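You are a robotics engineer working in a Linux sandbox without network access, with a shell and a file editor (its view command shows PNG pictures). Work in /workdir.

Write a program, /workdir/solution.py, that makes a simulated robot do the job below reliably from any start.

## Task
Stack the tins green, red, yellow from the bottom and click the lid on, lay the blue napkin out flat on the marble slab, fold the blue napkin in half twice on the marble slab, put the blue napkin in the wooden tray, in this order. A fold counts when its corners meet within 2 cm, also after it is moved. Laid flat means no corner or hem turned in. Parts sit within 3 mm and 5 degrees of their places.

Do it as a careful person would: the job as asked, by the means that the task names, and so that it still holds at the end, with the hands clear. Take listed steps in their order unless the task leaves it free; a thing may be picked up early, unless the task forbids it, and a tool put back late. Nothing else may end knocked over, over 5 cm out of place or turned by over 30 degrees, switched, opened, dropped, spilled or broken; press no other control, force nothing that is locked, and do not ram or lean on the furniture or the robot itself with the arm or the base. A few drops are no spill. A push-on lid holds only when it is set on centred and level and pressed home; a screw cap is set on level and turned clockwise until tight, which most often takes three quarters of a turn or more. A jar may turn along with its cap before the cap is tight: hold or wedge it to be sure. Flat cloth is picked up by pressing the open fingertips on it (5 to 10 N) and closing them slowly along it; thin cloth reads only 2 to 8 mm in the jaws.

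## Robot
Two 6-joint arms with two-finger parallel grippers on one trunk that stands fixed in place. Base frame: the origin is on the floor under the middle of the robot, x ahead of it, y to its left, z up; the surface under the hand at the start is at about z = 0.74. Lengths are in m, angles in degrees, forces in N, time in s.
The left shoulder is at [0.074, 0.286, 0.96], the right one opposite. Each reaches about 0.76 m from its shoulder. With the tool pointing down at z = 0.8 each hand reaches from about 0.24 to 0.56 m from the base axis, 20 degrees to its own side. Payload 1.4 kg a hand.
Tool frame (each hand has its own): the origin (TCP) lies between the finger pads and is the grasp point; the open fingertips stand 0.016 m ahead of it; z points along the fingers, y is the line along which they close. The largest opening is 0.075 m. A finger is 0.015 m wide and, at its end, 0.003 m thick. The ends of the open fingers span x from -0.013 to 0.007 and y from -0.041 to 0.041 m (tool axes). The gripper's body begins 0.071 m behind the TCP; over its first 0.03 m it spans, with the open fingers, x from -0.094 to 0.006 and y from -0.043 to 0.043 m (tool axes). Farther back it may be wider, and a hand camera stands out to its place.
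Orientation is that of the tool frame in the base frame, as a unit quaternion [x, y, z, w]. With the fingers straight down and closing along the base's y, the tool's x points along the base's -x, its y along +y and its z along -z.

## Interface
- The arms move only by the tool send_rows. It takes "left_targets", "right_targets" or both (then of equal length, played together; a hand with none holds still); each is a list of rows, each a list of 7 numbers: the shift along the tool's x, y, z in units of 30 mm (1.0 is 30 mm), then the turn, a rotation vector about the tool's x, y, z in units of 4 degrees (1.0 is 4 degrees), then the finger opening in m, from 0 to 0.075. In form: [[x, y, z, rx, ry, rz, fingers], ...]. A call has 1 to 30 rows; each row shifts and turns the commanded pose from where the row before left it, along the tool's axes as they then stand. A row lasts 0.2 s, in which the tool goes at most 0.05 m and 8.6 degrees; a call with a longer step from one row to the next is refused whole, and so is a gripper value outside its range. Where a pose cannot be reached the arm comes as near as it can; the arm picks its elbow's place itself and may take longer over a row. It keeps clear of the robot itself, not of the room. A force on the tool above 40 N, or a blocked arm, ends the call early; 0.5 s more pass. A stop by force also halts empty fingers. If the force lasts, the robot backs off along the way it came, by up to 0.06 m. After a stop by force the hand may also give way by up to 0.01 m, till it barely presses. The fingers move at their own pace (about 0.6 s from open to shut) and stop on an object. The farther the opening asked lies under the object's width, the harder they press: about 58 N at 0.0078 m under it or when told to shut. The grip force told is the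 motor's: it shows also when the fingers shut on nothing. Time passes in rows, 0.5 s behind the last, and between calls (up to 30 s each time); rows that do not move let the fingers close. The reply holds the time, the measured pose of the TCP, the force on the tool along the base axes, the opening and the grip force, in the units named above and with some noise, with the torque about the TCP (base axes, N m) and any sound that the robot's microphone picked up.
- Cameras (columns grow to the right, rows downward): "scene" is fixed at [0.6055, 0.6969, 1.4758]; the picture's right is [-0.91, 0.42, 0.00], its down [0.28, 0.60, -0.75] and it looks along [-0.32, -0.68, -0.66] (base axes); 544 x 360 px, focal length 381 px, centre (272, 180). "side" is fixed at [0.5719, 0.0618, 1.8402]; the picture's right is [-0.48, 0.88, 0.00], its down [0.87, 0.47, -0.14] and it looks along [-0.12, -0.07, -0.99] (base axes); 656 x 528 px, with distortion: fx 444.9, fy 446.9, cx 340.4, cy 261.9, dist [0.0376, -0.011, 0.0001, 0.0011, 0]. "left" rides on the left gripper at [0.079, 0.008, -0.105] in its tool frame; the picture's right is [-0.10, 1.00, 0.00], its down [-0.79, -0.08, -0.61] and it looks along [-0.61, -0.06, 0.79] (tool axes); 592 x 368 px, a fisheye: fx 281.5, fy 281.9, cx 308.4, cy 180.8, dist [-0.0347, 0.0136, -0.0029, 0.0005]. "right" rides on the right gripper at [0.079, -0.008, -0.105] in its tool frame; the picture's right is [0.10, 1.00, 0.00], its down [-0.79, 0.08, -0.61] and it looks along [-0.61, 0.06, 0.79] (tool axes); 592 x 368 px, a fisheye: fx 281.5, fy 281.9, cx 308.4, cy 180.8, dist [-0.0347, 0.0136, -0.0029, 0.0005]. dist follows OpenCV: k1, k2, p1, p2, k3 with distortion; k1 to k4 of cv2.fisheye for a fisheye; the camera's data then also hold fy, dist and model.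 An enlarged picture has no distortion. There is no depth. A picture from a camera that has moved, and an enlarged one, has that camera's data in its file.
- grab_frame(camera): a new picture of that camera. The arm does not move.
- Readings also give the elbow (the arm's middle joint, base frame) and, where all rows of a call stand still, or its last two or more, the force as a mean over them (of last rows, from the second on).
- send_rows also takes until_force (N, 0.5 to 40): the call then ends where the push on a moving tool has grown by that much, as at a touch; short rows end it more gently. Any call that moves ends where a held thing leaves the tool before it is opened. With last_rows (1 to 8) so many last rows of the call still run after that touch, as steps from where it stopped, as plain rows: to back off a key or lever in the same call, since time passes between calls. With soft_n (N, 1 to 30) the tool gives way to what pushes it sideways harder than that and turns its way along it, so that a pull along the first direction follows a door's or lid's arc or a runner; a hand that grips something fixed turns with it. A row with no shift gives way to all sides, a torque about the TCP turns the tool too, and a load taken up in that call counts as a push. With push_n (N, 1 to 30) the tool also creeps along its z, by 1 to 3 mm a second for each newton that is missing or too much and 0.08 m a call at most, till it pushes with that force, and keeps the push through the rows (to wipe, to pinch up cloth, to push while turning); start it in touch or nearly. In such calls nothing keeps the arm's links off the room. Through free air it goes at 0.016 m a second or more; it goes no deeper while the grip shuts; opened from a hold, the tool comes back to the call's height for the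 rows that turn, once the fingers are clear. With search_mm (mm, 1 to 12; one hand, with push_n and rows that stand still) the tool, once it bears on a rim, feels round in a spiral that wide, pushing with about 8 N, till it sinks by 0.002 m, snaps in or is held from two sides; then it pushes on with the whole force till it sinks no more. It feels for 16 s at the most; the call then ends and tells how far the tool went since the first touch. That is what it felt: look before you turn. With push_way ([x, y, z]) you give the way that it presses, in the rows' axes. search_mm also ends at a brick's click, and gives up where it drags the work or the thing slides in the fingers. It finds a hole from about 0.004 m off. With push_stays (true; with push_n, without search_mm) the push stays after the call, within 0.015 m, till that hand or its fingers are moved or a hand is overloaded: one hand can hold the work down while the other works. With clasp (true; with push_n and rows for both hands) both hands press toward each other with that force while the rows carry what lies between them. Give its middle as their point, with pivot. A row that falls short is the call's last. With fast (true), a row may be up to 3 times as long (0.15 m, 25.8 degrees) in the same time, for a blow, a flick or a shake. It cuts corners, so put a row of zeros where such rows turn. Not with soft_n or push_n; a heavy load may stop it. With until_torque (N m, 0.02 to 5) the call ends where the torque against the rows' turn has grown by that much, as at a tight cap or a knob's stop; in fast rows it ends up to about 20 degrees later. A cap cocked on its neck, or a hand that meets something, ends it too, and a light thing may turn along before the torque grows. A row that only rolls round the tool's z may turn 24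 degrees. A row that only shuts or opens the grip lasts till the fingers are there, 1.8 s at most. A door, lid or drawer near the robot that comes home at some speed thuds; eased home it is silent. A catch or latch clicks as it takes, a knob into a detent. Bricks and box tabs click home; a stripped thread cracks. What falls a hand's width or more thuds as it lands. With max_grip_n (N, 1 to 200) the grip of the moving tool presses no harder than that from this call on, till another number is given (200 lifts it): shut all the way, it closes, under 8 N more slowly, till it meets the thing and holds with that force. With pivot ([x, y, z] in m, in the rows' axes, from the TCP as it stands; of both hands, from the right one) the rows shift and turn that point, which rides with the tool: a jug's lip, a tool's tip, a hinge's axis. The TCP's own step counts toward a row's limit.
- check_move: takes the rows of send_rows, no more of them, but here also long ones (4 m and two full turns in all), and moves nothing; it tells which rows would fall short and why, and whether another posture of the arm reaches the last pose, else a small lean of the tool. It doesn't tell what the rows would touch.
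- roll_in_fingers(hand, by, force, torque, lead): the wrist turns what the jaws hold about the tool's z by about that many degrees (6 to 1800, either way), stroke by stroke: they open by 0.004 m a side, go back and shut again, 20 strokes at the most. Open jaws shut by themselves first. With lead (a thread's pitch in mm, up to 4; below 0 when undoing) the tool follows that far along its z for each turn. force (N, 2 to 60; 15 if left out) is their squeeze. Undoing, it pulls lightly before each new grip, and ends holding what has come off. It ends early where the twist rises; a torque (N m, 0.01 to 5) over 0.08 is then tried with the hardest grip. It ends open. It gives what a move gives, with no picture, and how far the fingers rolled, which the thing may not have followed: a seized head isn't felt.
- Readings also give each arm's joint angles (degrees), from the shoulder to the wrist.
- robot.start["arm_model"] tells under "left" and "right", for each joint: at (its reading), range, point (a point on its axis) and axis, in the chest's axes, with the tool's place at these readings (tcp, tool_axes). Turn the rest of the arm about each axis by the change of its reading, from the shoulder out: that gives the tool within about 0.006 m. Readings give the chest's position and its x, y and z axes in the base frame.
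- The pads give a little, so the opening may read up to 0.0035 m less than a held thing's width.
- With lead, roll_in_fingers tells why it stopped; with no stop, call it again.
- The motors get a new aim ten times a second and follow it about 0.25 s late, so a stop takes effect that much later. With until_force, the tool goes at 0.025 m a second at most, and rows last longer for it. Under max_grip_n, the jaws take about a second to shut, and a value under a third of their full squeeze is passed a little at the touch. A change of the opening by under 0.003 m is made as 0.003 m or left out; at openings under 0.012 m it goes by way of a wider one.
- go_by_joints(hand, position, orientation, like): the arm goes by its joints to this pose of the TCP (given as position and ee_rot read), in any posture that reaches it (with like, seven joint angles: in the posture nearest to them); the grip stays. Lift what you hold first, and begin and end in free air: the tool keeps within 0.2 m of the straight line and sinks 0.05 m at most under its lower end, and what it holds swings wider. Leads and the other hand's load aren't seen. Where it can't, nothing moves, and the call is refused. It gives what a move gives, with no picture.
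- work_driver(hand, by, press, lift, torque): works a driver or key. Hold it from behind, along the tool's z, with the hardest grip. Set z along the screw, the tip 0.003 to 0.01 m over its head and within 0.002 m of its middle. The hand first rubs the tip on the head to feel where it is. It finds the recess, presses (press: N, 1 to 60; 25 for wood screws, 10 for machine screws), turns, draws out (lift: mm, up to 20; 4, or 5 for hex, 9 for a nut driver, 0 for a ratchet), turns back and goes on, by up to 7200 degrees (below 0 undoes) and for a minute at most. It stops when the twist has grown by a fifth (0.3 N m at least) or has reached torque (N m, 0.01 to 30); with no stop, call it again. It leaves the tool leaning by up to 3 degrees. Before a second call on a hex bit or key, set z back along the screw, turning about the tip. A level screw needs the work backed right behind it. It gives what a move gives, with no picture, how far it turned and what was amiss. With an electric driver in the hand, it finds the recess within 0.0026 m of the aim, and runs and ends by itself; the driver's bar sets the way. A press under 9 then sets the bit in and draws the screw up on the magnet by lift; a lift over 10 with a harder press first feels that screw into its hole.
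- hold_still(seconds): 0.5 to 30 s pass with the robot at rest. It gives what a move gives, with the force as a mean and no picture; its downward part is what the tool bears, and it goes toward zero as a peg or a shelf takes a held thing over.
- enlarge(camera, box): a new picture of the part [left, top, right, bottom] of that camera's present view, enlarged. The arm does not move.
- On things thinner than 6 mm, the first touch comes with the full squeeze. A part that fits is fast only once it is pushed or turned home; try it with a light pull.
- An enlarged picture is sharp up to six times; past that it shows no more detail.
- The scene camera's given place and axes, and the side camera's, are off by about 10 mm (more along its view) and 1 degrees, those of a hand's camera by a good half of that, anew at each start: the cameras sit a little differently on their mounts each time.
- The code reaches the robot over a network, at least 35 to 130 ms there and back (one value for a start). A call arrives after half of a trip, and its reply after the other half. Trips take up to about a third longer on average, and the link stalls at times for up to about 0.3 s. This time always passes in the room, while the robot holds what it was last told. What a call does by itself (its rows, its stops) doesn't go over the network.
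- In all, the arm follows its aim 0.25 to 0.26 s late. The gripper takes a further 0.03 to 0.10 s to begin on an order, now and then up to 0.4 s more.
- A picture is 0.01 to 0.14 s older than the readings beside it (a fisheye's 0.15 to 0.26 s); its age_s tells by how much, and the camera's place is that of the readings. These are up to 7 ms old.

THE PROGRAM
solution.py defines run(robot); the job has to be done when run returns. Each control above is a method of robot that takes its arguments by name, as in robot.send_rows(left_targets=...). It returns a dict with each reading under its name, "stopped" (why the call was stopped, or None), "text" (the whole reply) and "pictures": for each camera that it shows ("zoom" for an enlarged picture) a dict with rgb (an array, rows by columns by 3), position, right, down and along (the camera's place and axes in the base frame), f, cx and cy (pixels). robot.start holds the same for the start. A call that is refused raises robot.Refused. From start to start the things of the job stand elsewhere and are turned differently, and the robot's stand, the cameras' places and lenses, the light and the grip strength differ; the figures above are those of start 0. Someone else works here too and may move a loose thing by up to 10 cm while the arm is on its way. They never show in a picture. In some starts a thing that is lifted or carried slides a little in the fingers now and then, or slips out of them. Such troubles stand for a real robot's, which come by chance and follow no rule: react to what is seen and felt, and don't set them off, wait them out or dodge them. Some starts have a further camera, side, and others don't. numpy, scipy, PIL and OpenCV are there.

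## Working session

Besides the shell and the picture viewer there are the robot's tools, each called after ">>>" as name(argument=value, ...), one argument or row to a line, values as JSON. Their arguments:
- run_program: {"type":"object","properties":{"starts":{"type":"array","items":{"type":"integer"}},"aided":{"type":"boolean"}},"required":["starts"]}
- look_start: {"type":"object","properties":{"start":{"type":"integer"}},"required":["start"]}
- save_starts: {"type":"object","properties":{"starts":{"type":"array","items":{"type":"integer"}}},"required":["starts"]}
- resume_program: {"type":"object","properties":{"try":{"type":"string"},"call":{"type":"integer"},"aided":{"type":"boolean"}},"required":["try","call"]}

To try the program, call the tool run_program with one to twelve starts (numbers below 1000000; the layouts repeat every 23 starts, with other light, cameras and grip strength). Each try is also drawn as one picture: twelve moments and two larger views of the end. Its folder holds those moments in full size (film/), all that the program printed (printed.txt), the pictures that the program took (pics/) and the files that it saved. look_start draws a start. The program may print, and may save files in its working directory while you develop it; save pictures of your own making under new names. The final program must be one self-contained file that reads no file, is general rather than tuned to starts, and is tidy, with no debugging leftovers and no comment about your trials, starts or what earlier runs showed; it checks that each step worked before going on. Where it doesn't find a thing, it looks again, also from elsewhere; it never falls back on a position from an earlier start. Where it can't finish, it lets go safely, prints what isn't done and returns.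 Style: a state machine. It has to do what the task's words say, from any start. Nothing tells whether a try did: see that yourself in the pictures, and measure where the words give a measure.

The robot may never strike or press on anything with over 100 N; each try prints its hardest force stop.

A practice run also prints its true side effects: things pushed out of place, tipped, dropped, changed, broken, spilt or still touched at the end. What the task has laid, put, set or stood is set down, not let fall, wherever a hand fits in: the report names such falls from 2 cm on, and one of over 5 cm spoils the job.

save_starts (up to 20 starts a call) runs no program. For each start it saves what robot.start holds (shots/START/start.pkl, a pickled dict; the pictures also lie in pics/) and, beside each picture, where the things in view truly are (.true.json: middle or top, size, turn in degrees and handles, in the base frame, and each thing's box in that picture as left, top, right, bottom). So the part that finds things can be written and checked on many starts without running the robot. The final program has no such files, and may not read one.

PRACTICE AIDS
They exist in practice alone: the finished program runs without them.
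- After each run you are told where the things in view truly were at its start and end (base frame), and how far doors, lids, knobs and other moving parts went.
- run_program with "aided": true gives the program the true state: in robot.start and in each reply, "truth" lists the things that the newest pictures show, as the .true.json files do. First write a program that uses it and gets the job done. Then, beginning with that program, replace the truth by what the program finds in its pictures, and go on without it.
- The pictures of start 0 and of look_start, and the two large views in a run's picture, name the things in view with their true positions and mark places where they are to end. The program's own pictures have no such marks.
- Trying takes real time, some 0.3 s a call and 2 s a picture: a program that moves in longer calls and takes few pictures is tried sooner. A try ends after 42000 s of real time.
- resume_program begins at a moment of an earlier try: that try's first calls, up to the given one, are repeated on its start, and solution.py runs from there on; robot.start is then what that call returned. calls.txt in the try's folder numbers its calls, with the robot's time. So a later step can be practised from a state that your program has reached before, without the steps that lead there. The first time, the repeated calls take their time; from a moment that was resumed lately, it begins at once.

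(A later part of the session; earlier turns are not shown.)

View /workdir/view/v.png

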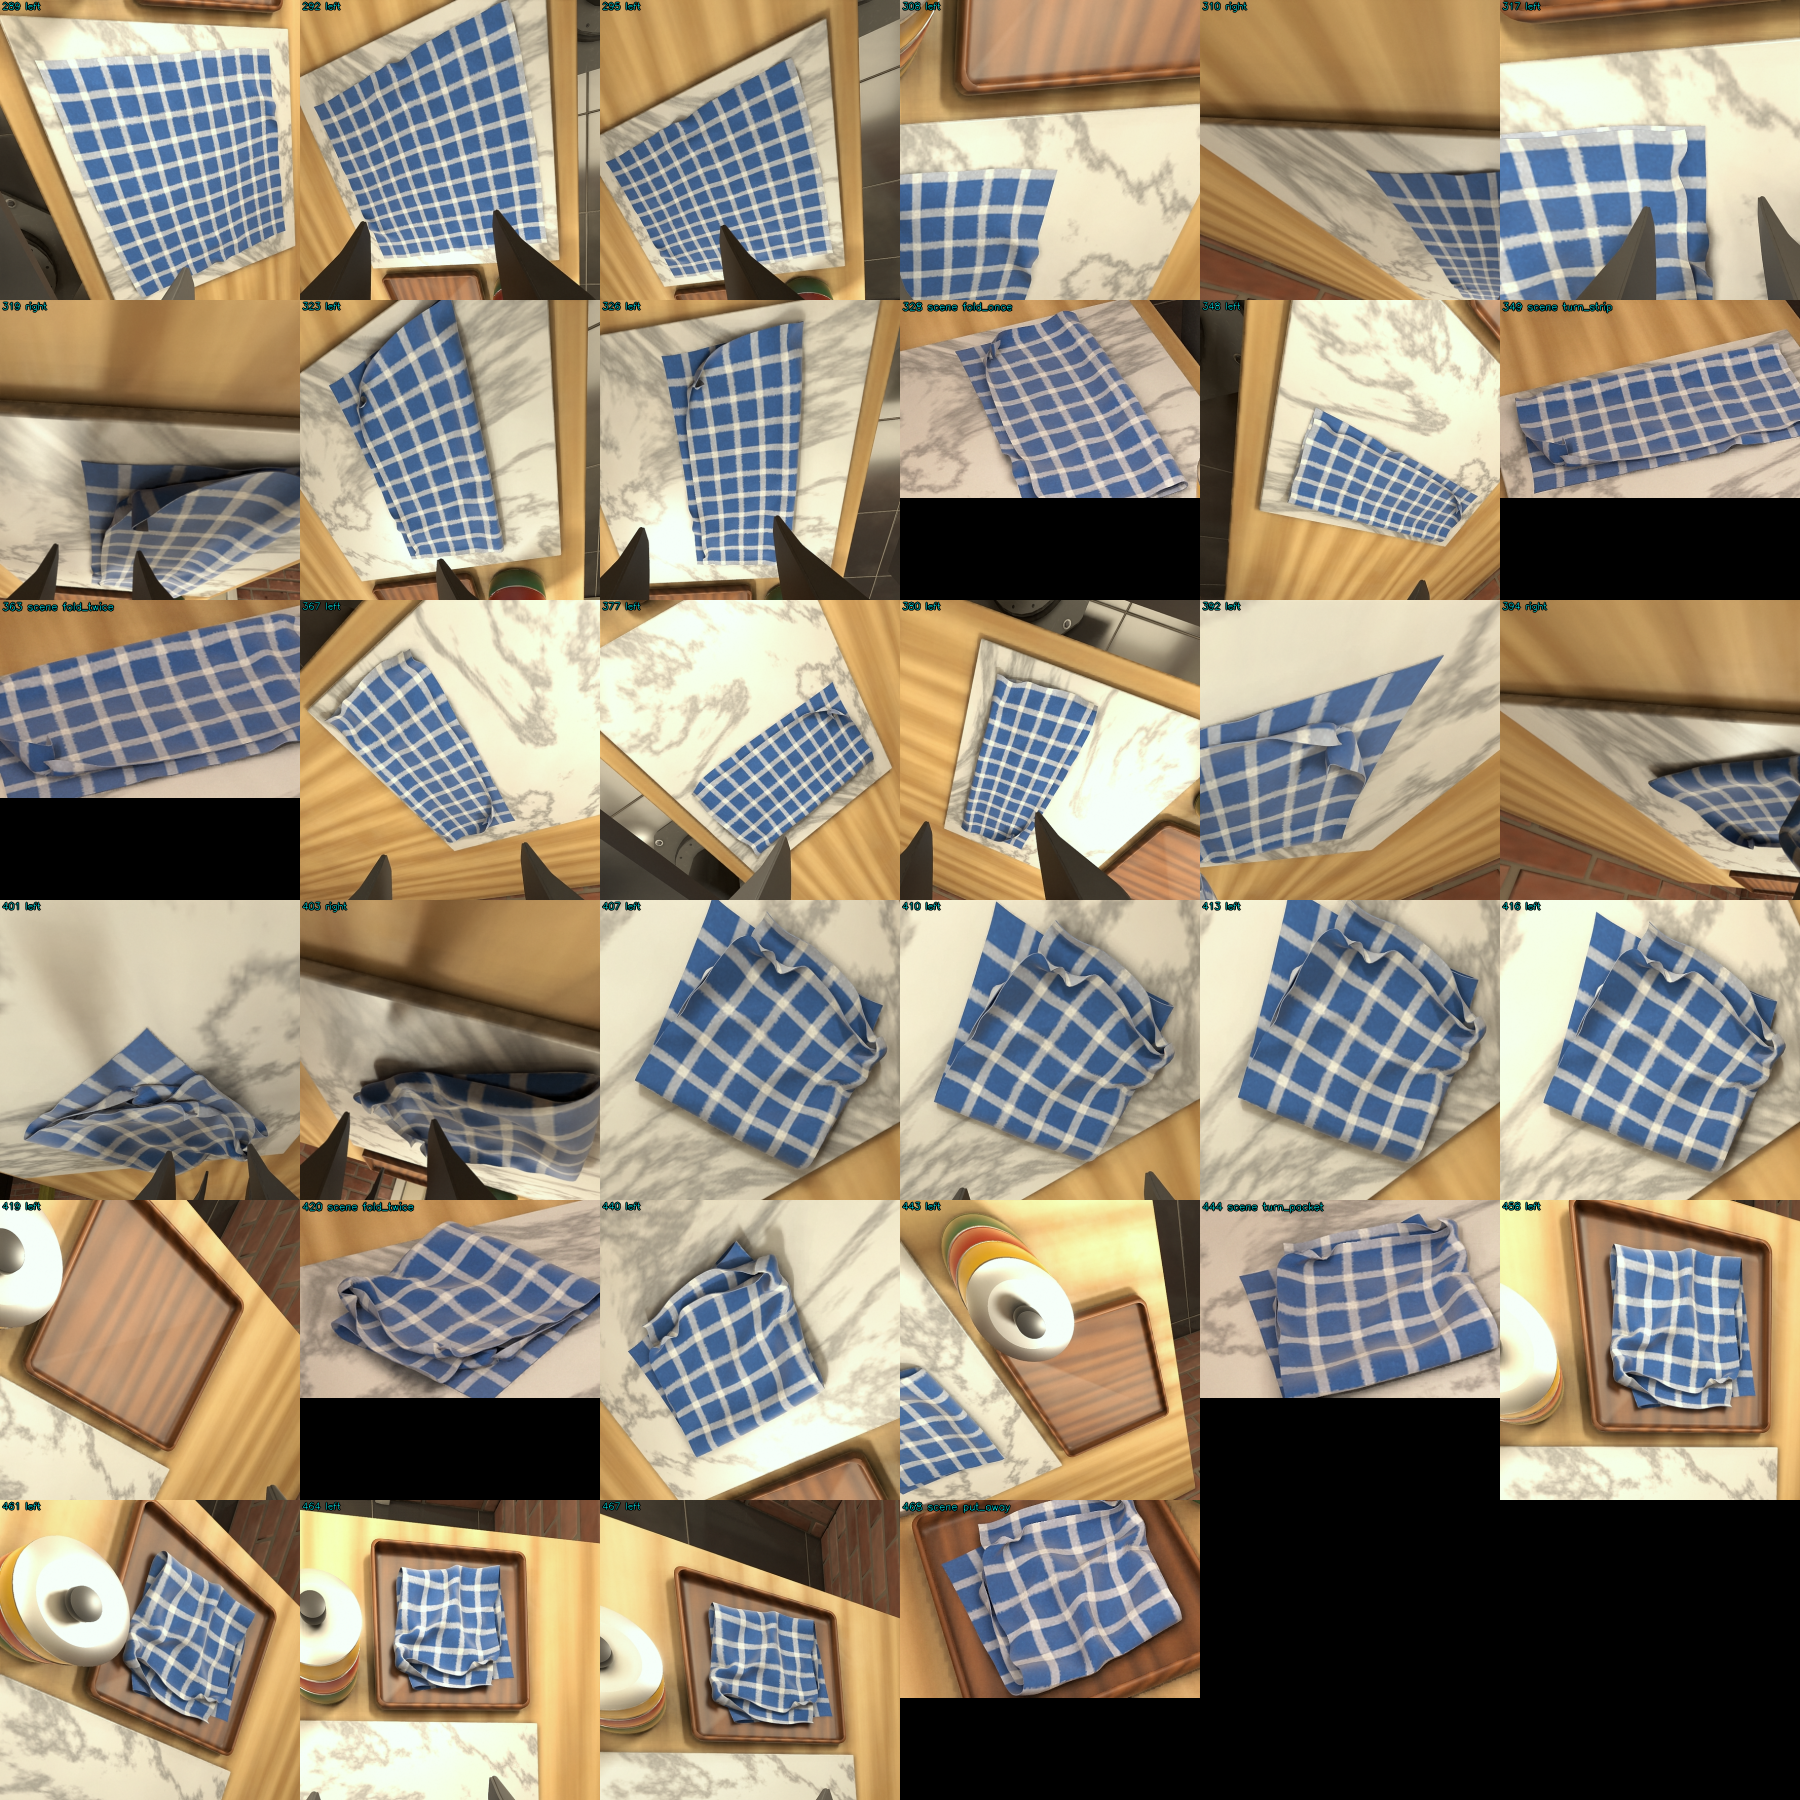

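```bash
cd /workdir && wc -l src/*.py exp/common.py && cat src/a_geometry.py src/c_rig.py
```

```text
   243 src/a_geometry.py
   180 src/b1_view.py
   117 src/b2_tiffin.py
   140 src/b3_napkin.py
   438 src/c_rig.py
   269 src/d_tiffin.py
   211 src/e_cloth.py
   356 src/e_napkin.py
   123 src/f_job.py
    34 exp/common.py
  2111 total
"""Stacks and closes a tiffin, then spreads a napkin, folds it twice and puts it in the tray.

Everything is measured with the hand cameras. The marble slab serves as the target against
which the arms are calibrated, and as the reference in every later picture.
"""
import collections
import contextlib
import functools
import itertools
from dataclasses import dataclass

import cv2
import numpy as np
from scipy import ndimage
from scipy.optimize import least_squares
from scipy.spatial.distance import cdist
from scipy.spatial.transform import Rotation

HANDS = ("left", "right")
AHEAD, LEFT, UP = np.eye(3)
FINGERS_DOWN = np.diag([-1.0, 1.0, -1.0])

TABLE_HEIGHT = 0.74
SLAB_SIDE, SLAB_THICKNESS = 0.37, 0.01
MARBLE_TINT = np.array([1.06, 1.0, 0.87])

# A tin is placed by the middle line of its bead, the lid by its outer edge.
RIM_RADIUS, RIM_HEIGHT, BEAD_RADIUS = 0.0428, 0.0445, 0.00175
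LID_RADIUS, LID_HEIGHT, KNOB_HEIGHT = 0.045, 0.0065, 0.0215
TIN_PITCH, LID_PITCH = 0.04, 0.002
SCAN_STEP = 0.00025

NAPKIN_SIDE, FOLD_TOLERANCE = 0.31, 0.013
TRAY_SIDE, TRAY_WALL, TRAY_FLOOR, TRAY_HEIGHT = 0.215, 0.005, 0.005, 0.022

JAW_OPEN = 0.075
TIP_AHEAD = 0.016
JOINT_STIFFNESS = np.array([75.0, 75.0, 75.0, 10.0, 10.0, 10.0])


class Setback(Exception):
    """A step did not work out; the job may look again and retry."""


# ---------------------------------------------------------------- geometry

def norm(v):
    return np.linalg.norm(v, axis=-1)


def unit(v):
    v = np.asarray(v, float)
    return v / np.maximum(norm(v), 1e-12)[..., None]


def turn(rotvec):
    rotvec = np.array(rotvec, float)
    return Rotation.from_rotvec(rotvec.reshape(-1, 3)).as_matrix().reshape(rotvec.shape + (3,))


def rotvec_of(matrix):
    return Rotation.from_matrix(matrix).as_rotvec()


def turn_onto(a, b):
    """The smallest rotation that takes direction a to direction b."""
    a, b = unit(a), unit(b)
    axis = np.cross(a, b)
    return turn(unit(axis) * np.arctan2(norm(axis), a @ b))


def pose(axes, origin):
    origin = np.asarray(origin, float)
    result = np.zeros(np.broadcast_shapes(np.shape(axes)[:-2], origin.shape[:-1]) + (4, 4))
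    result[..., :3, :3], result[..., :3, 3], result[..., 3, 3] = axes, origin, 1
    return result


def small_pose(six):
    return pose(turn(six[3:6]), six[:3])


def inverse(frame):
    back = np.swapaxes(frame[..., :3, :3], -1, -2)
    return pose(back, -(back @ frame[..., :3, 3:])[..., 0])


def apply(frame, points):
    """Points given in a frame, in its parent's axes; a stack of frames gives a stack of point lists."""
    origin = frame[:3, 3] if frame.ndim == 2 else frame[..., None, :3, 3]
    return np.asarray(points, float) @ np.swapaxes(frame[..., :3, :3], -1, -2) + origin


def shifted(frame, shift):
    return pose(frame[..., :3, :3], frame[..., :3, 3] + shift)


def blend(a, b, shares):
    shares = np.asarray(shares)[..., None]
    axes = a[:3, :3] @ turn(shares * rotvec_of(a[:3, :3].T @ b[:3, :3]))
    return pose(axes, a[:3, 3] + shares * (b[:3, 3] - a[:3, 3]))


def gap(a, b):
    """Distance (m) and angle (degrees) between two poses."""
    step = inverse(a) @ b
    return norm(step[..., :3, 3]), np.degrees(norm(rotvec_of(step[..., :3, :3])))


def at_height(xy, z):
    xy = np.asarray(xy, float)[..., :2]
    return np.concatenate([xy, np.broadcast_to(z, xy.shape[:-1])[..., None]], axis=-1)


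def level(v):
    return at_height(v, 0.0)


def heading(angle):
    return np.stack([np.cos(angle), np.sin(angle), np.zeros_like(angle, float)], axis=-1)


def bearing(v):
    return np.arctan2(v[..., 1], v[..., 0])


def wrap(angle, period=2 * np.pi):
    return (angle + period / 2) % period - period / 2


def yawed(angle):
    return turn(np.asarray(angle)[..., None] * UP)


def ring(centre, radius, count=12):
    return centre + radius * heading(np.arange(count) * 2 * np.pi / count)


def disc(centre, radius):
    return np.concatenate([ring(centre, radius), ring(centre, 0.6 * radius, 8), ring(centre, 0.25 * radius, 4)])


def combinations(*ranges):
    return [axis.ravel() for axis in np.meshgrid(*ranges, indexing="ij")]


def hand_pose(tip, yaw, tilt, towards=None):
    """Fingers down at tip, the camera facing yaw, then tilted to point towards a bearing (yaw if none)."""
    axis = np.cross(heading(yaw if towards is None else towards), UP)
    return pose(turn(axis * np.asarray(tilt)[..., None]) @ yawed(yaw) @ FINGERS_DOWN, tip)


@dataclass
class Square:
    """A level square, given by the middle of its top."""
    centre: np.ndarray
    yaw: float
    side: float

    def outward(self, index):
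        return heading(self.yaw + np.asarray(index) * np.pi / 2)

    def outline(self, per_side=1):
        sides, shares = combinations(np.arange(4), np.linspace(-1, 1, per_side, endpoint=False))
        return self.centre + self.side / 2 * (self.outward(sides) + shares[:, None] * self.outward(sides + 1))

    def beyond(self, points):
        """How far points lie outside of the square, seen from above."""
        return np.abs((points - self.centre) @ self.outward([0, 1]).T).max(-1) - self.side / 2


# ---------------------------------------------------------------- arm kinematics

class Chain:
    """One arm up to the point between its fingertips: a turret, three parallel hinges, a yaw and a roll."""

    def __init__(self, model, chest):
        used = [i for i, axis in enumerate(model["axis"]) if norm(axis) > 0.5]
        self.home = np.radians(model["at"])[used]
        self.limits = np.radians(model["range"])[used]
        self.points = apply(chest, model["point"])[used]
        self.axes = unit(np.array(model["axis"])[used] @ chest[:3, :3].T)
        tool_axes = turn(rotvec_of(np.array(model["tool_axes"]).T))
        self.tool = chest @ pose(tool_axes, model["tcp"] + TIP_AHEAD * tool_axes[:, 2])
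        self.foot = self.points[0]
        along = np.linalg.lstsq(np.c_[self.axes[4], -self.axes[5]], self.points[5] - self.points[4], rcond=None)[0]
        self.points[4] = self.points[5] = self.points[5] + along[1] * self.axes[5]
        self.wrist_in_tool = apply(inverse(self.tool), self.points[5])
        outward = unit(np.cross(self.axes[1], UP))
        outward *= np.sign(outward @ (self.points[3] - self.foot))
        flat = np.c_[(self.points - self.foot) @ outward, self.points[:, 2]]
        self.shoulder = flat[1]
        self.lengths = norm(np.diff(flat[1:5], axis=0))
        hinge, last_link = np.cross(outward, UP), unit(self.points[4] - self.points[3])
        natural = [UP, hinge, hinge, hinge, np.cross(last_link, hinge), self.tool[:3, 2]]
        self.signs = np.sign(np.sum(self.axes * natural, axis=1))
        self.zero = self.home - self.signs * self._natural_angles(self.tool)[0]

    def links(self, angles):
        """The motion of each link from its home place."""
        turns = turn(self.axes * (angles - self.home)[..., None])
        steps = pose(turns, self.points - (turns @ self.points[..., None])[..., 0])
        return np.stack(list(itertools.accumulate(np.moveaxis(steps, -3, 0), np.matmul)), axis=-3)

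    def forward(self, angles):
        return self.links(angles)[..., 5, :, :] @ self.tool

    def joints(self, angles):
        """A point on each joint's axis, and the axes."""
        links = self.links(angles)
        turns = links[..., :3, :3]
        return (turns @ self.points[..., None])[..., 0] + links[..., :3, 3], (turns @ self.axes[..., None])[..., 0]

    def torques(self, angles, point, force):
        """The joint torques that exert a force at a point of the hand."""
        points, axes = self.joints(angles)
        return np.sum(np.cross(point[..., None, :] - points, force) * axes, -1)

    def _natural_angles(self, tool):
        x_axis, z_axis = tool[..., :3, 0], tool[..., :3, 2]
        wrist = tool[..., :3, :3] @ self.wrist_in_tool + tool[..., :3, 3]
        swing = bearing(wrist - self.foot)
        outward = heading(swing)
        hinge = np.cross(outward, UP)
        pitch = np.arctan2(z_axis[..., 2], np.sum(z_axis * outward, -1))
        yaw = np.arcsin(np.clip(np.sum(z_axis * hinge, -1), -1, 1))
        yaw_axis = unit(np.cross(z_axis, hinge))
        roll = np.arctan2(np.sum(np.cross(yaw_axis, x_axis) * z_axis, -1), np.sum(yaw_axis * x_axis, -1))
        upper, fore, last = self.lengths
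        reach = norm((wrist - self.foot)[..., :2]) - last * np.cos(pitch) - self.shoulder[0]
        rise = wrist[..., 2] - last * np.sin(pitch) - self.shoulder[1]
        cosine = (reach ** 2 + rise ** 2 - upper ** 2 - fore ** 2) / (2 * upper * fore)
        bend = -np.arccos(np.clip(cosine, -1, 1))
        lift = np.arctan2(rise, reach) - np.arctan2(fore * np.sin(bend), upper + fore * np.cos(bend))
        return np.stack([swing, lift, bend, wrap(pitch - lift - bend), yaw, roll], -1), cosine

    def solve(self, tool):
        """Joint angles for tool poses, and the degrees left to the nearest limit or to a straight elbow."""
        natural, cosine = self._natural_angles(tool)
        angles = self.zero + self.signs * natural
        room = np.minimum(angles - self.limits[:, 0], self.limits[:, 1] - angles).min(-1)
        elbow_room = -natural[..., 2] - np.radians(12) - 3 * np.maximum(cosine - 1, 0)
        return angles, np.degrees(np.minimum(room, elbow_room))


# ---------------------------------------------------------------- the arms

# Balls that wrap the hand: x, y, z from the shut fingertips, the share of the opening that adds to y, and the radius.
HAND_BALLS = np.array([[x, side * y, z, side / 2, radius]
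                       for x, y, z, radius in [(-0.003, 0.001, -0.012, 0.012), (-0.014, 0.003, -0.042, 0.021),
                                               (-0.015, 0.008, -0.078, 0.025), (-0.07, 0.008, -0.078, 0.025)]
                       for side in (-1, 1)] + [[0.083, 0, -0.128, 0, 0.025], [-0.044, 0, -0.11, 0, 0.05]])
ARM_RADII = np.r_[HAND_BALLS[:, 4], 0.045, 0.045, 0.05, 0.045, 0.045, 0.055, 0.045, 0.045, 0.055]
NO_ARM = np.zeros((len(ARM_RADII), 3))
OPEN_FINGERTIPS = np.array([[0.0064, -0.039, -0.001], [0.0064, 0.039, -0.001]])
FINGER_SHAPE = np.array([[0.009, -0.002, 0.002], [0.009, 0.006, 0.002], [-0.008, -0.002, 0.002],
                         [-0.06, -0.002, -0.085], [0.004, -0.002, -0.085], [0.004, 0.03, -0.085]])
PALM_SHAPE = np.array(list(itertools.product((-0.094, 0.008), (-0.046, 0.046), (-0.08, -0.117))))


def arms_apart(balls, others):
    squares = np.sum(balls ** 2, -1)[..., None] + np.sum(others ** 2, -1)[..., None, :] - 2 * balls @ np.swapaxes(others, -1, -2)
    return (np.sqrt(np.abs(squares)) - ARM_RADII[:, None] - ARM_RADII).min((-1, -2))


class Arm:
    """One arm: its readings, what it was last told, and how its true pose differs from the read one."""

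    # Spreads of the calibrated errors: joint zeros, sag per N m, the camera's mount and the arm's.
    SPREAD = np.r_[np.radians([0.6, 0.6, 0.6, 3, 2.5, 3]), np.radians([0.01, 0.04, 0.04, 0.3, 0.3, 0.3]),
                   [0.008] * 3, np.radians([0.5] * 3), [0.004] * 3, np.radians([0.3, 1.0, 0.1])]
    SAG = np.radians([0, 0.14, 0, 0.35, 0.7, 0])
    PLAY = np.radians(0.12)

    def __init__(self, name, start):
        self.name = name
        chest = pose(np.array(start["chest axes"]).T, start["chest position"])
        self.chain = Chain(start["arm_model"][name], chest)
        self.lens = View(start["pictures"][name])
        self.mount = inverse(self.chain.tool) @ self.lens.frame
        self.errors = np.zeros(len(self.SPREAD))
        self.play = np.zeros(6)
        self.balance = np.ones(3, np.float32)
        self.read(start)
        self.aim = self.angles
        self.jaw = self.opening

    def read(self, reply):
        axes = Rotation.from_quat(reply[self.name + "_ee_rot"]).as_matrix()
        self.angles = self.chain.solve(pose(axes, reply[self.name + "_position"] + TIP_AHEAD * axes[:, 2]))[0]
        self.opening = float(np.clip(reply[self.name + "_opening"], 0, JAW_OPEN))
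        self.squeeze = reply[self.name + "_finger_force"]
        self.force = np.array(reply.get(self.name + "_mean force", reply[self.name + "_wrist_force"]))

    def _bend(self, angles, errors):
        """True minus read joint angles."""
        hand = self.chain.forward(angles) @ np.array([-0.04, 0, -0.12, 1])
        return errors[:6] + (self.SAG + errors[6:12]) * self.chain.torques(angles, hand[..., :3], -10 * UP)

    def _stand(self, errors):
        """How the whole arm is displaced; the readings are about right in the home posture."""
        home = self.chain.forward(self.chain.home + self._bend(self.chain.home, errors))
        return shifted(small_pose(errors[18:]), self.chain.tool[:3, 3]) @ pose(np.eye(3), -home[:3, 3])

    def true_pose(self, angles, errors=None, play=None):
        errors = self.errors if errors is None else errors
        bent = angles + self._bend(angles, errors) + (self.play if play is None else play)
        return self._stand(errors) @ self.chain.forward(bent)

    def camera_in_hand(self, errors=None):
        errors = self.errors if errors is None else errors
        return self.mount @ small_pose(errors[12:18])

    def solve(self, target):
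        """The joint readings at which the hand truly has a pose, and the degrees of room there."""
        angles, room = self.chain.solve(inverse(self._stand(self.errors)) @ target)
        angles = angles - self._bend(angles, self.errors) - self.play
        return angles, np.minimum(self.chain.solve(self.chain.forward(angles))[1], room + 2)

    @property
    def pose(self):
        return self.true_pose(self.angles)

    @property
    def tip(self):
        return self.pose[:3, 3]

    def outward(self, point):
        return bearing(point - self.chain.foot)

    def distance(self, point):
        return norm(level(point - self.chain.foot))

    def balls(self, angles, opening=None):
        """The middles of balls with ARM_RADII that wrap the arm, from the fingertips to the shoulder."""
        points, axes = self.chain.joints(angles)
        shoulder, elbow, knuckle, wrist = np.moveaxis(points[..., 1:5, :], -2, 0)
        motor = wrist - 0.06 * self.chain.signs[4] * axes[..., 4, :]
        limbs = np.stack([motor, wrist, *np.linspace(knuckle, elbow, 4), *np.linspace(elbow, shoulder, 4)[1:]], -2)
        hand = HAND_BALLS[:, :3] + HAND_BALLS[:, 3:4] * [0, self.opening if opening is None else opening, 0]
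        return np.concatenate([apply(self.true_pose(angles), hand), limbs], -2)


class Rig:
    """Both arms with their cameras, and what they have to keep clear of."""

    def __init__(self, robot):
        self.robot = robot
        self.arms = self.left, self.right = [Arm(name, robot.start) for name in HANDS]
        self.slab = None
        self.posts = {"mast": (2 * UP, 0.04)}
< truncated lines 364-416 >
...s.min()

    # ------------------------------------------------------------ moving

    def note(self, reply):
        for arm in self.arms:
            arm.read(reply)
        self.sounds += " ".join(line for line in reply["text"].splitlines() if line.startswith("heard"))

    def wait(self, seconds=0.5):
        self.note(self.robot.hold_still(seconds=seconds))

    def send(self, tracks, jaws=None):
        """Plays one list of joint aims per arm, a row each."""
        rows = {}
        for arm, track in tracks.items():
            poses = arm.chain.forward(np.array([arm.aim, *track])) @ pose(np.eye(3), -TIP_AHEAD * UP)
            steps = inverse(poses[:-1]) @ poses[1:]
            openings = np.broadcast_to((jaws or {}).get(arm, arm.jaw), len(track))
            rows[arm] = np.c_[steps[:, :3, 3] / 0.03, np.degrees(rotvec_of(steps[:, :3, :3])) / 4, openings]
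        for first in range(0, len(track), 30):
            reply = self.robot.send_rows(**{arm.name + "_targets": rows[arm][first:first + 30].tolist() for arm in rows})
            self.note(reply)
            for arm, track in tracks.items():
                arm.aim, arm.jaw = track[:first + 30][-1], rows[arm][:first + 30][-1, 6]
            if reply["stopped"] or "out of reach" in reply["text"]:
                for arm in tracks:
                    arm.aim = arm.angles
                raise Setback(f"the arm was stopped: {reply['stopped'] or 'out of reach'}")

    def swing(self, goals, pace=0.045):
        """Moves arms straight in joint space."""
        count = 1
        while True:
            tracks = {arm: np.linspace(arm.aim, goal, count + 1) for arm, goal in goals.items()}
            steps = [gap(arm.chain.forward(track[:-1]), arm.chain.forward(track[1:])) for arm, track in tracks.items()]
            excess = max(max(way.max() / pace, angle.max() / 8) for way, angle in steps)
            if excess <= 1:
                return self.send({arm: track[1:] for arm, track in tracks.items()})
            count = int(np.ceil(count * excess))

    def follow(self, routes, pace=0.03):
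        """Moves hands together along straight lines through lists of poses; pace is in metres a row."""
        routes = {arm: np.array([arm.true_pose(arm.aim), *route]) for arm, route in routes.items()}
        needs = [np.maximum(way / pace, angle / 7) for way, angle in (gap(r[:-1], r[1:]) for r in routes.values())]
        counts = np.maximum(np.ceil(np.max(needs, axis=0)), 1).astype(int)
        tracks = {}
        for arm, route in routes.items():
            poses = np.concatenate([blend(a, b, np.arange(1, n + 1) / n) for a, b, n in zip(route, route[1:], counts)])
            angles, room = arm.solve(poses)
            if room.min() < -12:
                raise Setback(f"the {arm.name} arm cannot follow its way")
            tracks[arm] = np.clip(angles, *arm.chain.limits.T)
        self.send(tracks)

    def go(self, arm, target, pace=0.03):
        self.follow({arm: [target]}, pace)

    def travel(self, arm, target, opening=JAW_OPEN):
        """Takes an empty hand to a pose, by a detour if something is in the way."""
        goal, widest = arm.solve(target)[0], max(opening, arm.opening)
        arm.jaw = opening
        need = min(0.025, self.clearance(arm, np.array([arm.angles, goal]), widest).min() - 0.003)
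        if self.clearance(arm, np.linspace(arm.angles, goal, 25), widest).min() < need:
            middle = (arm.angles + goal) / 2
            vias = middle + self.random.normal(size=(200, 6)) * np.linspace(0.1, 0.6, 200)[:, None]
            vias, room = arm.chain.solve(arm.chain.forward(vias))
            vias = vias[room > 3]
            ways = np.concatenate([np.linspace(arm.angles, vias, 14), np.linspace(vias, goal, 14)])
            clear = self.clearance(arm, ways, widest).min(0)
            if clear.max() < min(need, 0.003):
                raise Setback(f"no free way for the {arm.name} arm")
            self.swing({arm: vias[np.argmax(np.minimum(clear, need) - 0.002 * norm(vias - middle))]})
        self.swing({arm: goal})

    def settle(self, targets, within=0.001, tries=8):
        """Nudges the aims until the joints' friction and sag no longer keep the hands off their poses."""
        for _ in range(tries):
            aims = {}
            for arm, target in targets.items():
                way, angle = gap(arm.pose, target)
                if way > within or angle > 1.0:
                    aims[arm] = arm.aim + np.clip(arm.solve(target)[0] - arm.angles, -0.03, 0.03)
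            if not aims:
                break
            self.swing(aims)

    def press(self, forces, rows=2):
        """Shifts the aims so that the soft joints add these forces at the fingertips."""
        self.send({arm: np.linspace(arm.aim, arm.aim + arm.chain.torques(arm.angles, arm.tip, force) / JOINT_STIFFNESS, rows + 1)[1:]
                   for arm, force in forces.items()})

    def set_jaws(self, openings):
        self.send({arm: [arm.aim] for arm in openings}, openings)

    def rest_pose(self, arm):
        side = np.sign(arm.chain.foot[1])
        return hand_pose(at_height(arm.chain.foot + 0.27 * heading(0.7 * side), 1.03), 0.7 * side, 0.4)

    def rest(self, arm):
        if gap(arm.pose, self.rest_pose(arm))[0] > 0.03:
            self.travel(arm, self.rest_pose(arm))

    # ------------------------------------------------------------ looking

    def sight(self, arm, poses, points):
        """Which points the camera would see, past its open fingers and the other arm, from hand poses."""
        cameras = poses @ arm.camera_in_hand()
        local = apply(inverse(cameras), points)
        across, down = np.moveaxis(local[..., :2] / np.maximum(local[..., 2:], 1e-3), -1, 0)
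        past_fingers = (down < -0.16 + 0.7 * np.clip(np.abs(across) - 0.35, 0, 0.6)) | ((np.abs(across) < 0.18) & (down < 0.2))
        other = self.other(arm)
        eyes = cameras[..., None, :3, 3]
        balls = other.balls(other.angles) - eyes
        rays = unit(points - eyes)
        along = np.maximum(rays @ np.swapaxes(balls, -1, -2), 0)
        past_arm = (norm(balls)[..., None, :] ** 2 - along ** 2 > ARM_RADII ** 2)[..., 2:].all(-1)
        return past_fingers & past_arm & (np.abs(across) < 1.0) & (down > -1.05)

    def lookouts(self, arm, middle, heights, count=6000):
        """Reachable, clear hand poses around a point, and their joint angles."""
        random = self.random.uniform
        swing = arm.outward(middle) + random(-0.7, 0.7, count)
        tips = at_height(arm.chain.foot + random(0.15, 0.62, (count, 1)) * heading(swing), self.table + random(*heights, count))
        poses = hand_pose(tips, swing + random(-1.8, 1.8, count), random(0, 0.9, count), swing + random(-1.2, 1.2, count))
        poses = poses[(arm.chain.solve(poses)[1] > 7) & (tips[:, 0] > 0.24) & (np.abs(swing) < 1.2)]
        angles = arm.solve(poses)[0]
        clear = self.clearance(arm, angles) > 0.03
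        return poses[clear], angles[clear]

    def go_look(self, arm, points, steepness=1.0, away_from=None):
        """Takes an open hand to where its camera sees the points at about that sine of slope, and returns the view."""
        poses, angles = self.lookouts(arm, points.mean(0), (0.14, 0.45))
        eyes = (poses @ arm.camera_in_hand())[:, :3, 3]
        score = (4 * self.sight(arm, poses, points).mean(1) - 2 * np.abs(unit(eyes[:, None] - points)[..., 2] - steepness).mean(1)
                 - 0.05 * np.abs(angles - arm.angles).max(1))
        if away_from is not None:
            score += 3 * np.minimum(norm(eyes - away_from), 0.2)
        best = np.argsort(-score)[:30]
        direct = self.clearance(arm, np.linspace(arm.angles, angles[best], 12)[2:]).min(0) > 0.025
        for choice in best[np.argsort(-score[best] - 0.3 * direct)][::10]:
            with contextlib.suppress(Setback):
                self.travel(arm, poses[choice])
                return self.look(arm, points)
        raise Setback(f"the {arm.name} arm cannot get to where it would see")

    def snapshot(self, arm, points):
        """An enlarged picture from a hand's camera that takes in the points, with the robot masked out."""
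        self.wait()
        lens = arm.lens
        lens.frame = arm.pose @ arm.camera_in_hand()
        pixels = np.clip(lens.project(points), [60, 0], lens.size - [60, 0])
        low = np.minimum(pixels.min(0), lens.size - 100)
        box = np.r_[low, np.maximum(pixels.max(0), low + [100, 40])]
        view = View(self.robot.enlarge(camera=arm.name, box=[int(v) for v in box])["pictures"]["zoom"], arm.balance)
        view.frame = lens.frame
        view.cover(apply(arm.pose, PALM_SHAPE))
        for side in (-1, 1):
            view.cover(apply(arm.pose, (FINGER_SHAPE + [0, arm.opening / 2, 0]) * [1, side, 1]))
        other = self.other(arm)
        for middle, radius in zip(other.balls(other.angles), ARM_RADII):
            view.cover(middle + ring(0, radius) @ turn_onto(UP, middle - view.eye).T)
        return view

    def register(self, arm, view, spread, doubts):
        """Corrects a view's pose, and the arm's play with it, by the slab's edges; returns those edges."""
        def camera(play):
            return arm.true_pose(arm.angles, play=play) @ arm.camera_in_hand()

        for doubt in doubts:
            edges = slab_edges(view, self.slab, doubt)
            arm.play = least_squares(lambda play: np.r_[edge_misfit(camera(play), edges, self.slab), play / spread],
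                                     np.zeros(6), loss="soft_l1", x_scale=0.01).x
            view.frame = camera(arm.play)
        return edges

    def look(self, arm, points):
        arm.play = np.zeros(6)
        view = self.snapshot(arm, points)
        self.register(arm, view, Arm.PLAY, [0.02])
        return view

    # ------------------------------------------------------------ calibrating

    def locate_slab(self):
        """Finds the slab roughly, from the hands' present places or else from others."""
        for swing in (None, 0.0, -0.6, 0.6):
            if swing is not None:
                self.swing({arm: arm.solve(hand_pose(at_height(arm.chain.foot + 0.27 * heading(swing), 1.0), swing, 0.25))[0]
                            for arm in self.arms})
            cameras = HANDS + ("scene",)
            views = [View(self.robot.grab_frame(camera=name)["pictures"][name]) for name in cameras]
            score, slab = max((find_slab(view) for view in views), key=lambda found: found[0])
            if score > 0.45:
                self.slab = slab
                return
        raise Setback("the marble slab is not in sight")

    def measure_fingertips(self, arm):
        """Holds the open fingers in front of the slab and returns the rays to their tips."""
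        poses, angles = self.lookouts(arm, self.slab.centre, (0.12, 0.2))
        eyes = (poses @ arm.camera_in_hand())[:, None, :3, 3]
        rays = unit(apply(poses, OPEN_FINGERTIPS) - eyes)
        behind = eyes + rays * (self.slab.centre[2] - eyes[..., 2:]) / np.minimum(rays[..., 2:], -0.01)
        order = np.argsort(self.slab.beyond(behind).max(1) + 0.02 * np.abs(angles - arm.angles).max(1))
        for choice in order[:40:10]:
            self.travel(arm, poses[choice])
            tips = apply(arm.pose, OPEN_FINGERTIPS)
            view = self.snapshot(arm, apply(arm.pose, ring(0, 0.058)))
            rays = find_fingertips(view, view.project(tips))
            if rays is not None:
                return rays
        raise Setback(f"the {arm.name} fingertips cannot be made out")

    def sight_slab(self, arm, count=10):
        """Views the slab from postures that differ much; returns joint angles, view and edge rays for each."""
        outline = self.slab.outline(8)
        poses, angles = self.lookouts(arm, self.slab.centre, (0.12, 0.35))
        seen = self.sight(arm, poses, outline).mean(1)
        good = seen >= min(0.6, np.percentile(seen, 90))
        poses, angles, chosen = poses[good], angles[good], [seen[good].argmax()]
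        weights = np.array([2, 2, 1.5, 2, 2, 0.7])
        while len(chosen) < count:
            chosen.append(norm((angles[:, None] - angles[chosen]) * weights).min(1).argmax())
        sightings = []
        while chosen:
            nearest = min(chosen, key=lambda i: np.abs(angles[i] - arm.angles).max())
            chosen.remove(nearest)
            self.travel(arm, poses[nearest])
            view = self.snapshot(arm, Square(self.slab.centre, self.slab.yaw, SLAB_SIDE + 0.08).outline(4))
            edges = self.register(arm, view, 0.06, [0.13, 0.05, 0.012])
            arm.play = np.zeros(6)
            if len(set(edges[:, 0])) >= 3:
                sightings.append((arm.angles, view, edges))
        if len(sightings) < 6:
            raise Setback(f"the {arm.name} camera saw too little of the slab")
        return list(zip(*sightings))

    def calibrate(self):
        """Fits both arms' errors and the slab's place to views of the slab and of the fingertips."""
        angles, views, edges, tips = {}, {}, {}, {}
        for arm in self.arms:
            self.rest(self.other(arm))
            angles[arm], views[arm], edges[arm] = self.sight_slab(arm)
            tips[arm] = self.measure_fingertips(arm)
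        spread = np.r_[0.05, 0.05, 0.003, 0.1, Arm.SPREAD, Arm.SPREAD]

        def unpack(values):
            values = values * spread
            slab = Square(self.slab.centre + values[:3], self.slab.yaw + values[3], SLAB_SIDE)
            return slab, dict(zip(self.arms, values[4:].reshape(2, -1)))

        def cameras(arm, errors):
            return arm.true_pose(np.array(angles[arm]), errors[arm]) @ arm.camera_in_hand(errors[arm])

        def misfit(values):
            slab, errors = unpack(values)
            parts = [values]
            for arm in self.arms:
                rays = unit(apply(inverse(arm.camera_in_hand(errors[arm])), OPEN_FINGERTIPS))
                parts.append((rays - tips[arm]).ravel() / 0.002)
                parts += [edge_misfit(camera, seen, slab) / 2 for camera, seen in zip(cameras(arm, errors), edges[arm])]
            return np.concatenate(parts)

        values = np.zeros(len(spread))
        for doubt in (0.015, 0.006, 0.004):
            values = least_squares(misfit, values, loss="soft_l1", max_nfev=25, ftol=1e-4).x
            slab, errors = unpack(values)
            for arm in self.arms:
                for view, camera in zip(views[arm], cameras(arm, errors)):
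                    view.frame = camera
                edges[arm] = [slab_edges(view, slab, doubt) for view in views[arm]]
        if np.median(np.abs(misfit(values))) > 0.7 or min(sum(map(len, edges[arm])) for arm in self.arms) < 500:
            raise Setback("the views of the slab do not agree")
        self.slab = slab
        for arm in self.arms:
            arm.errors = errors[arm]
            arm.balance = arm.balance * white_balance(views[arm], slab)
```

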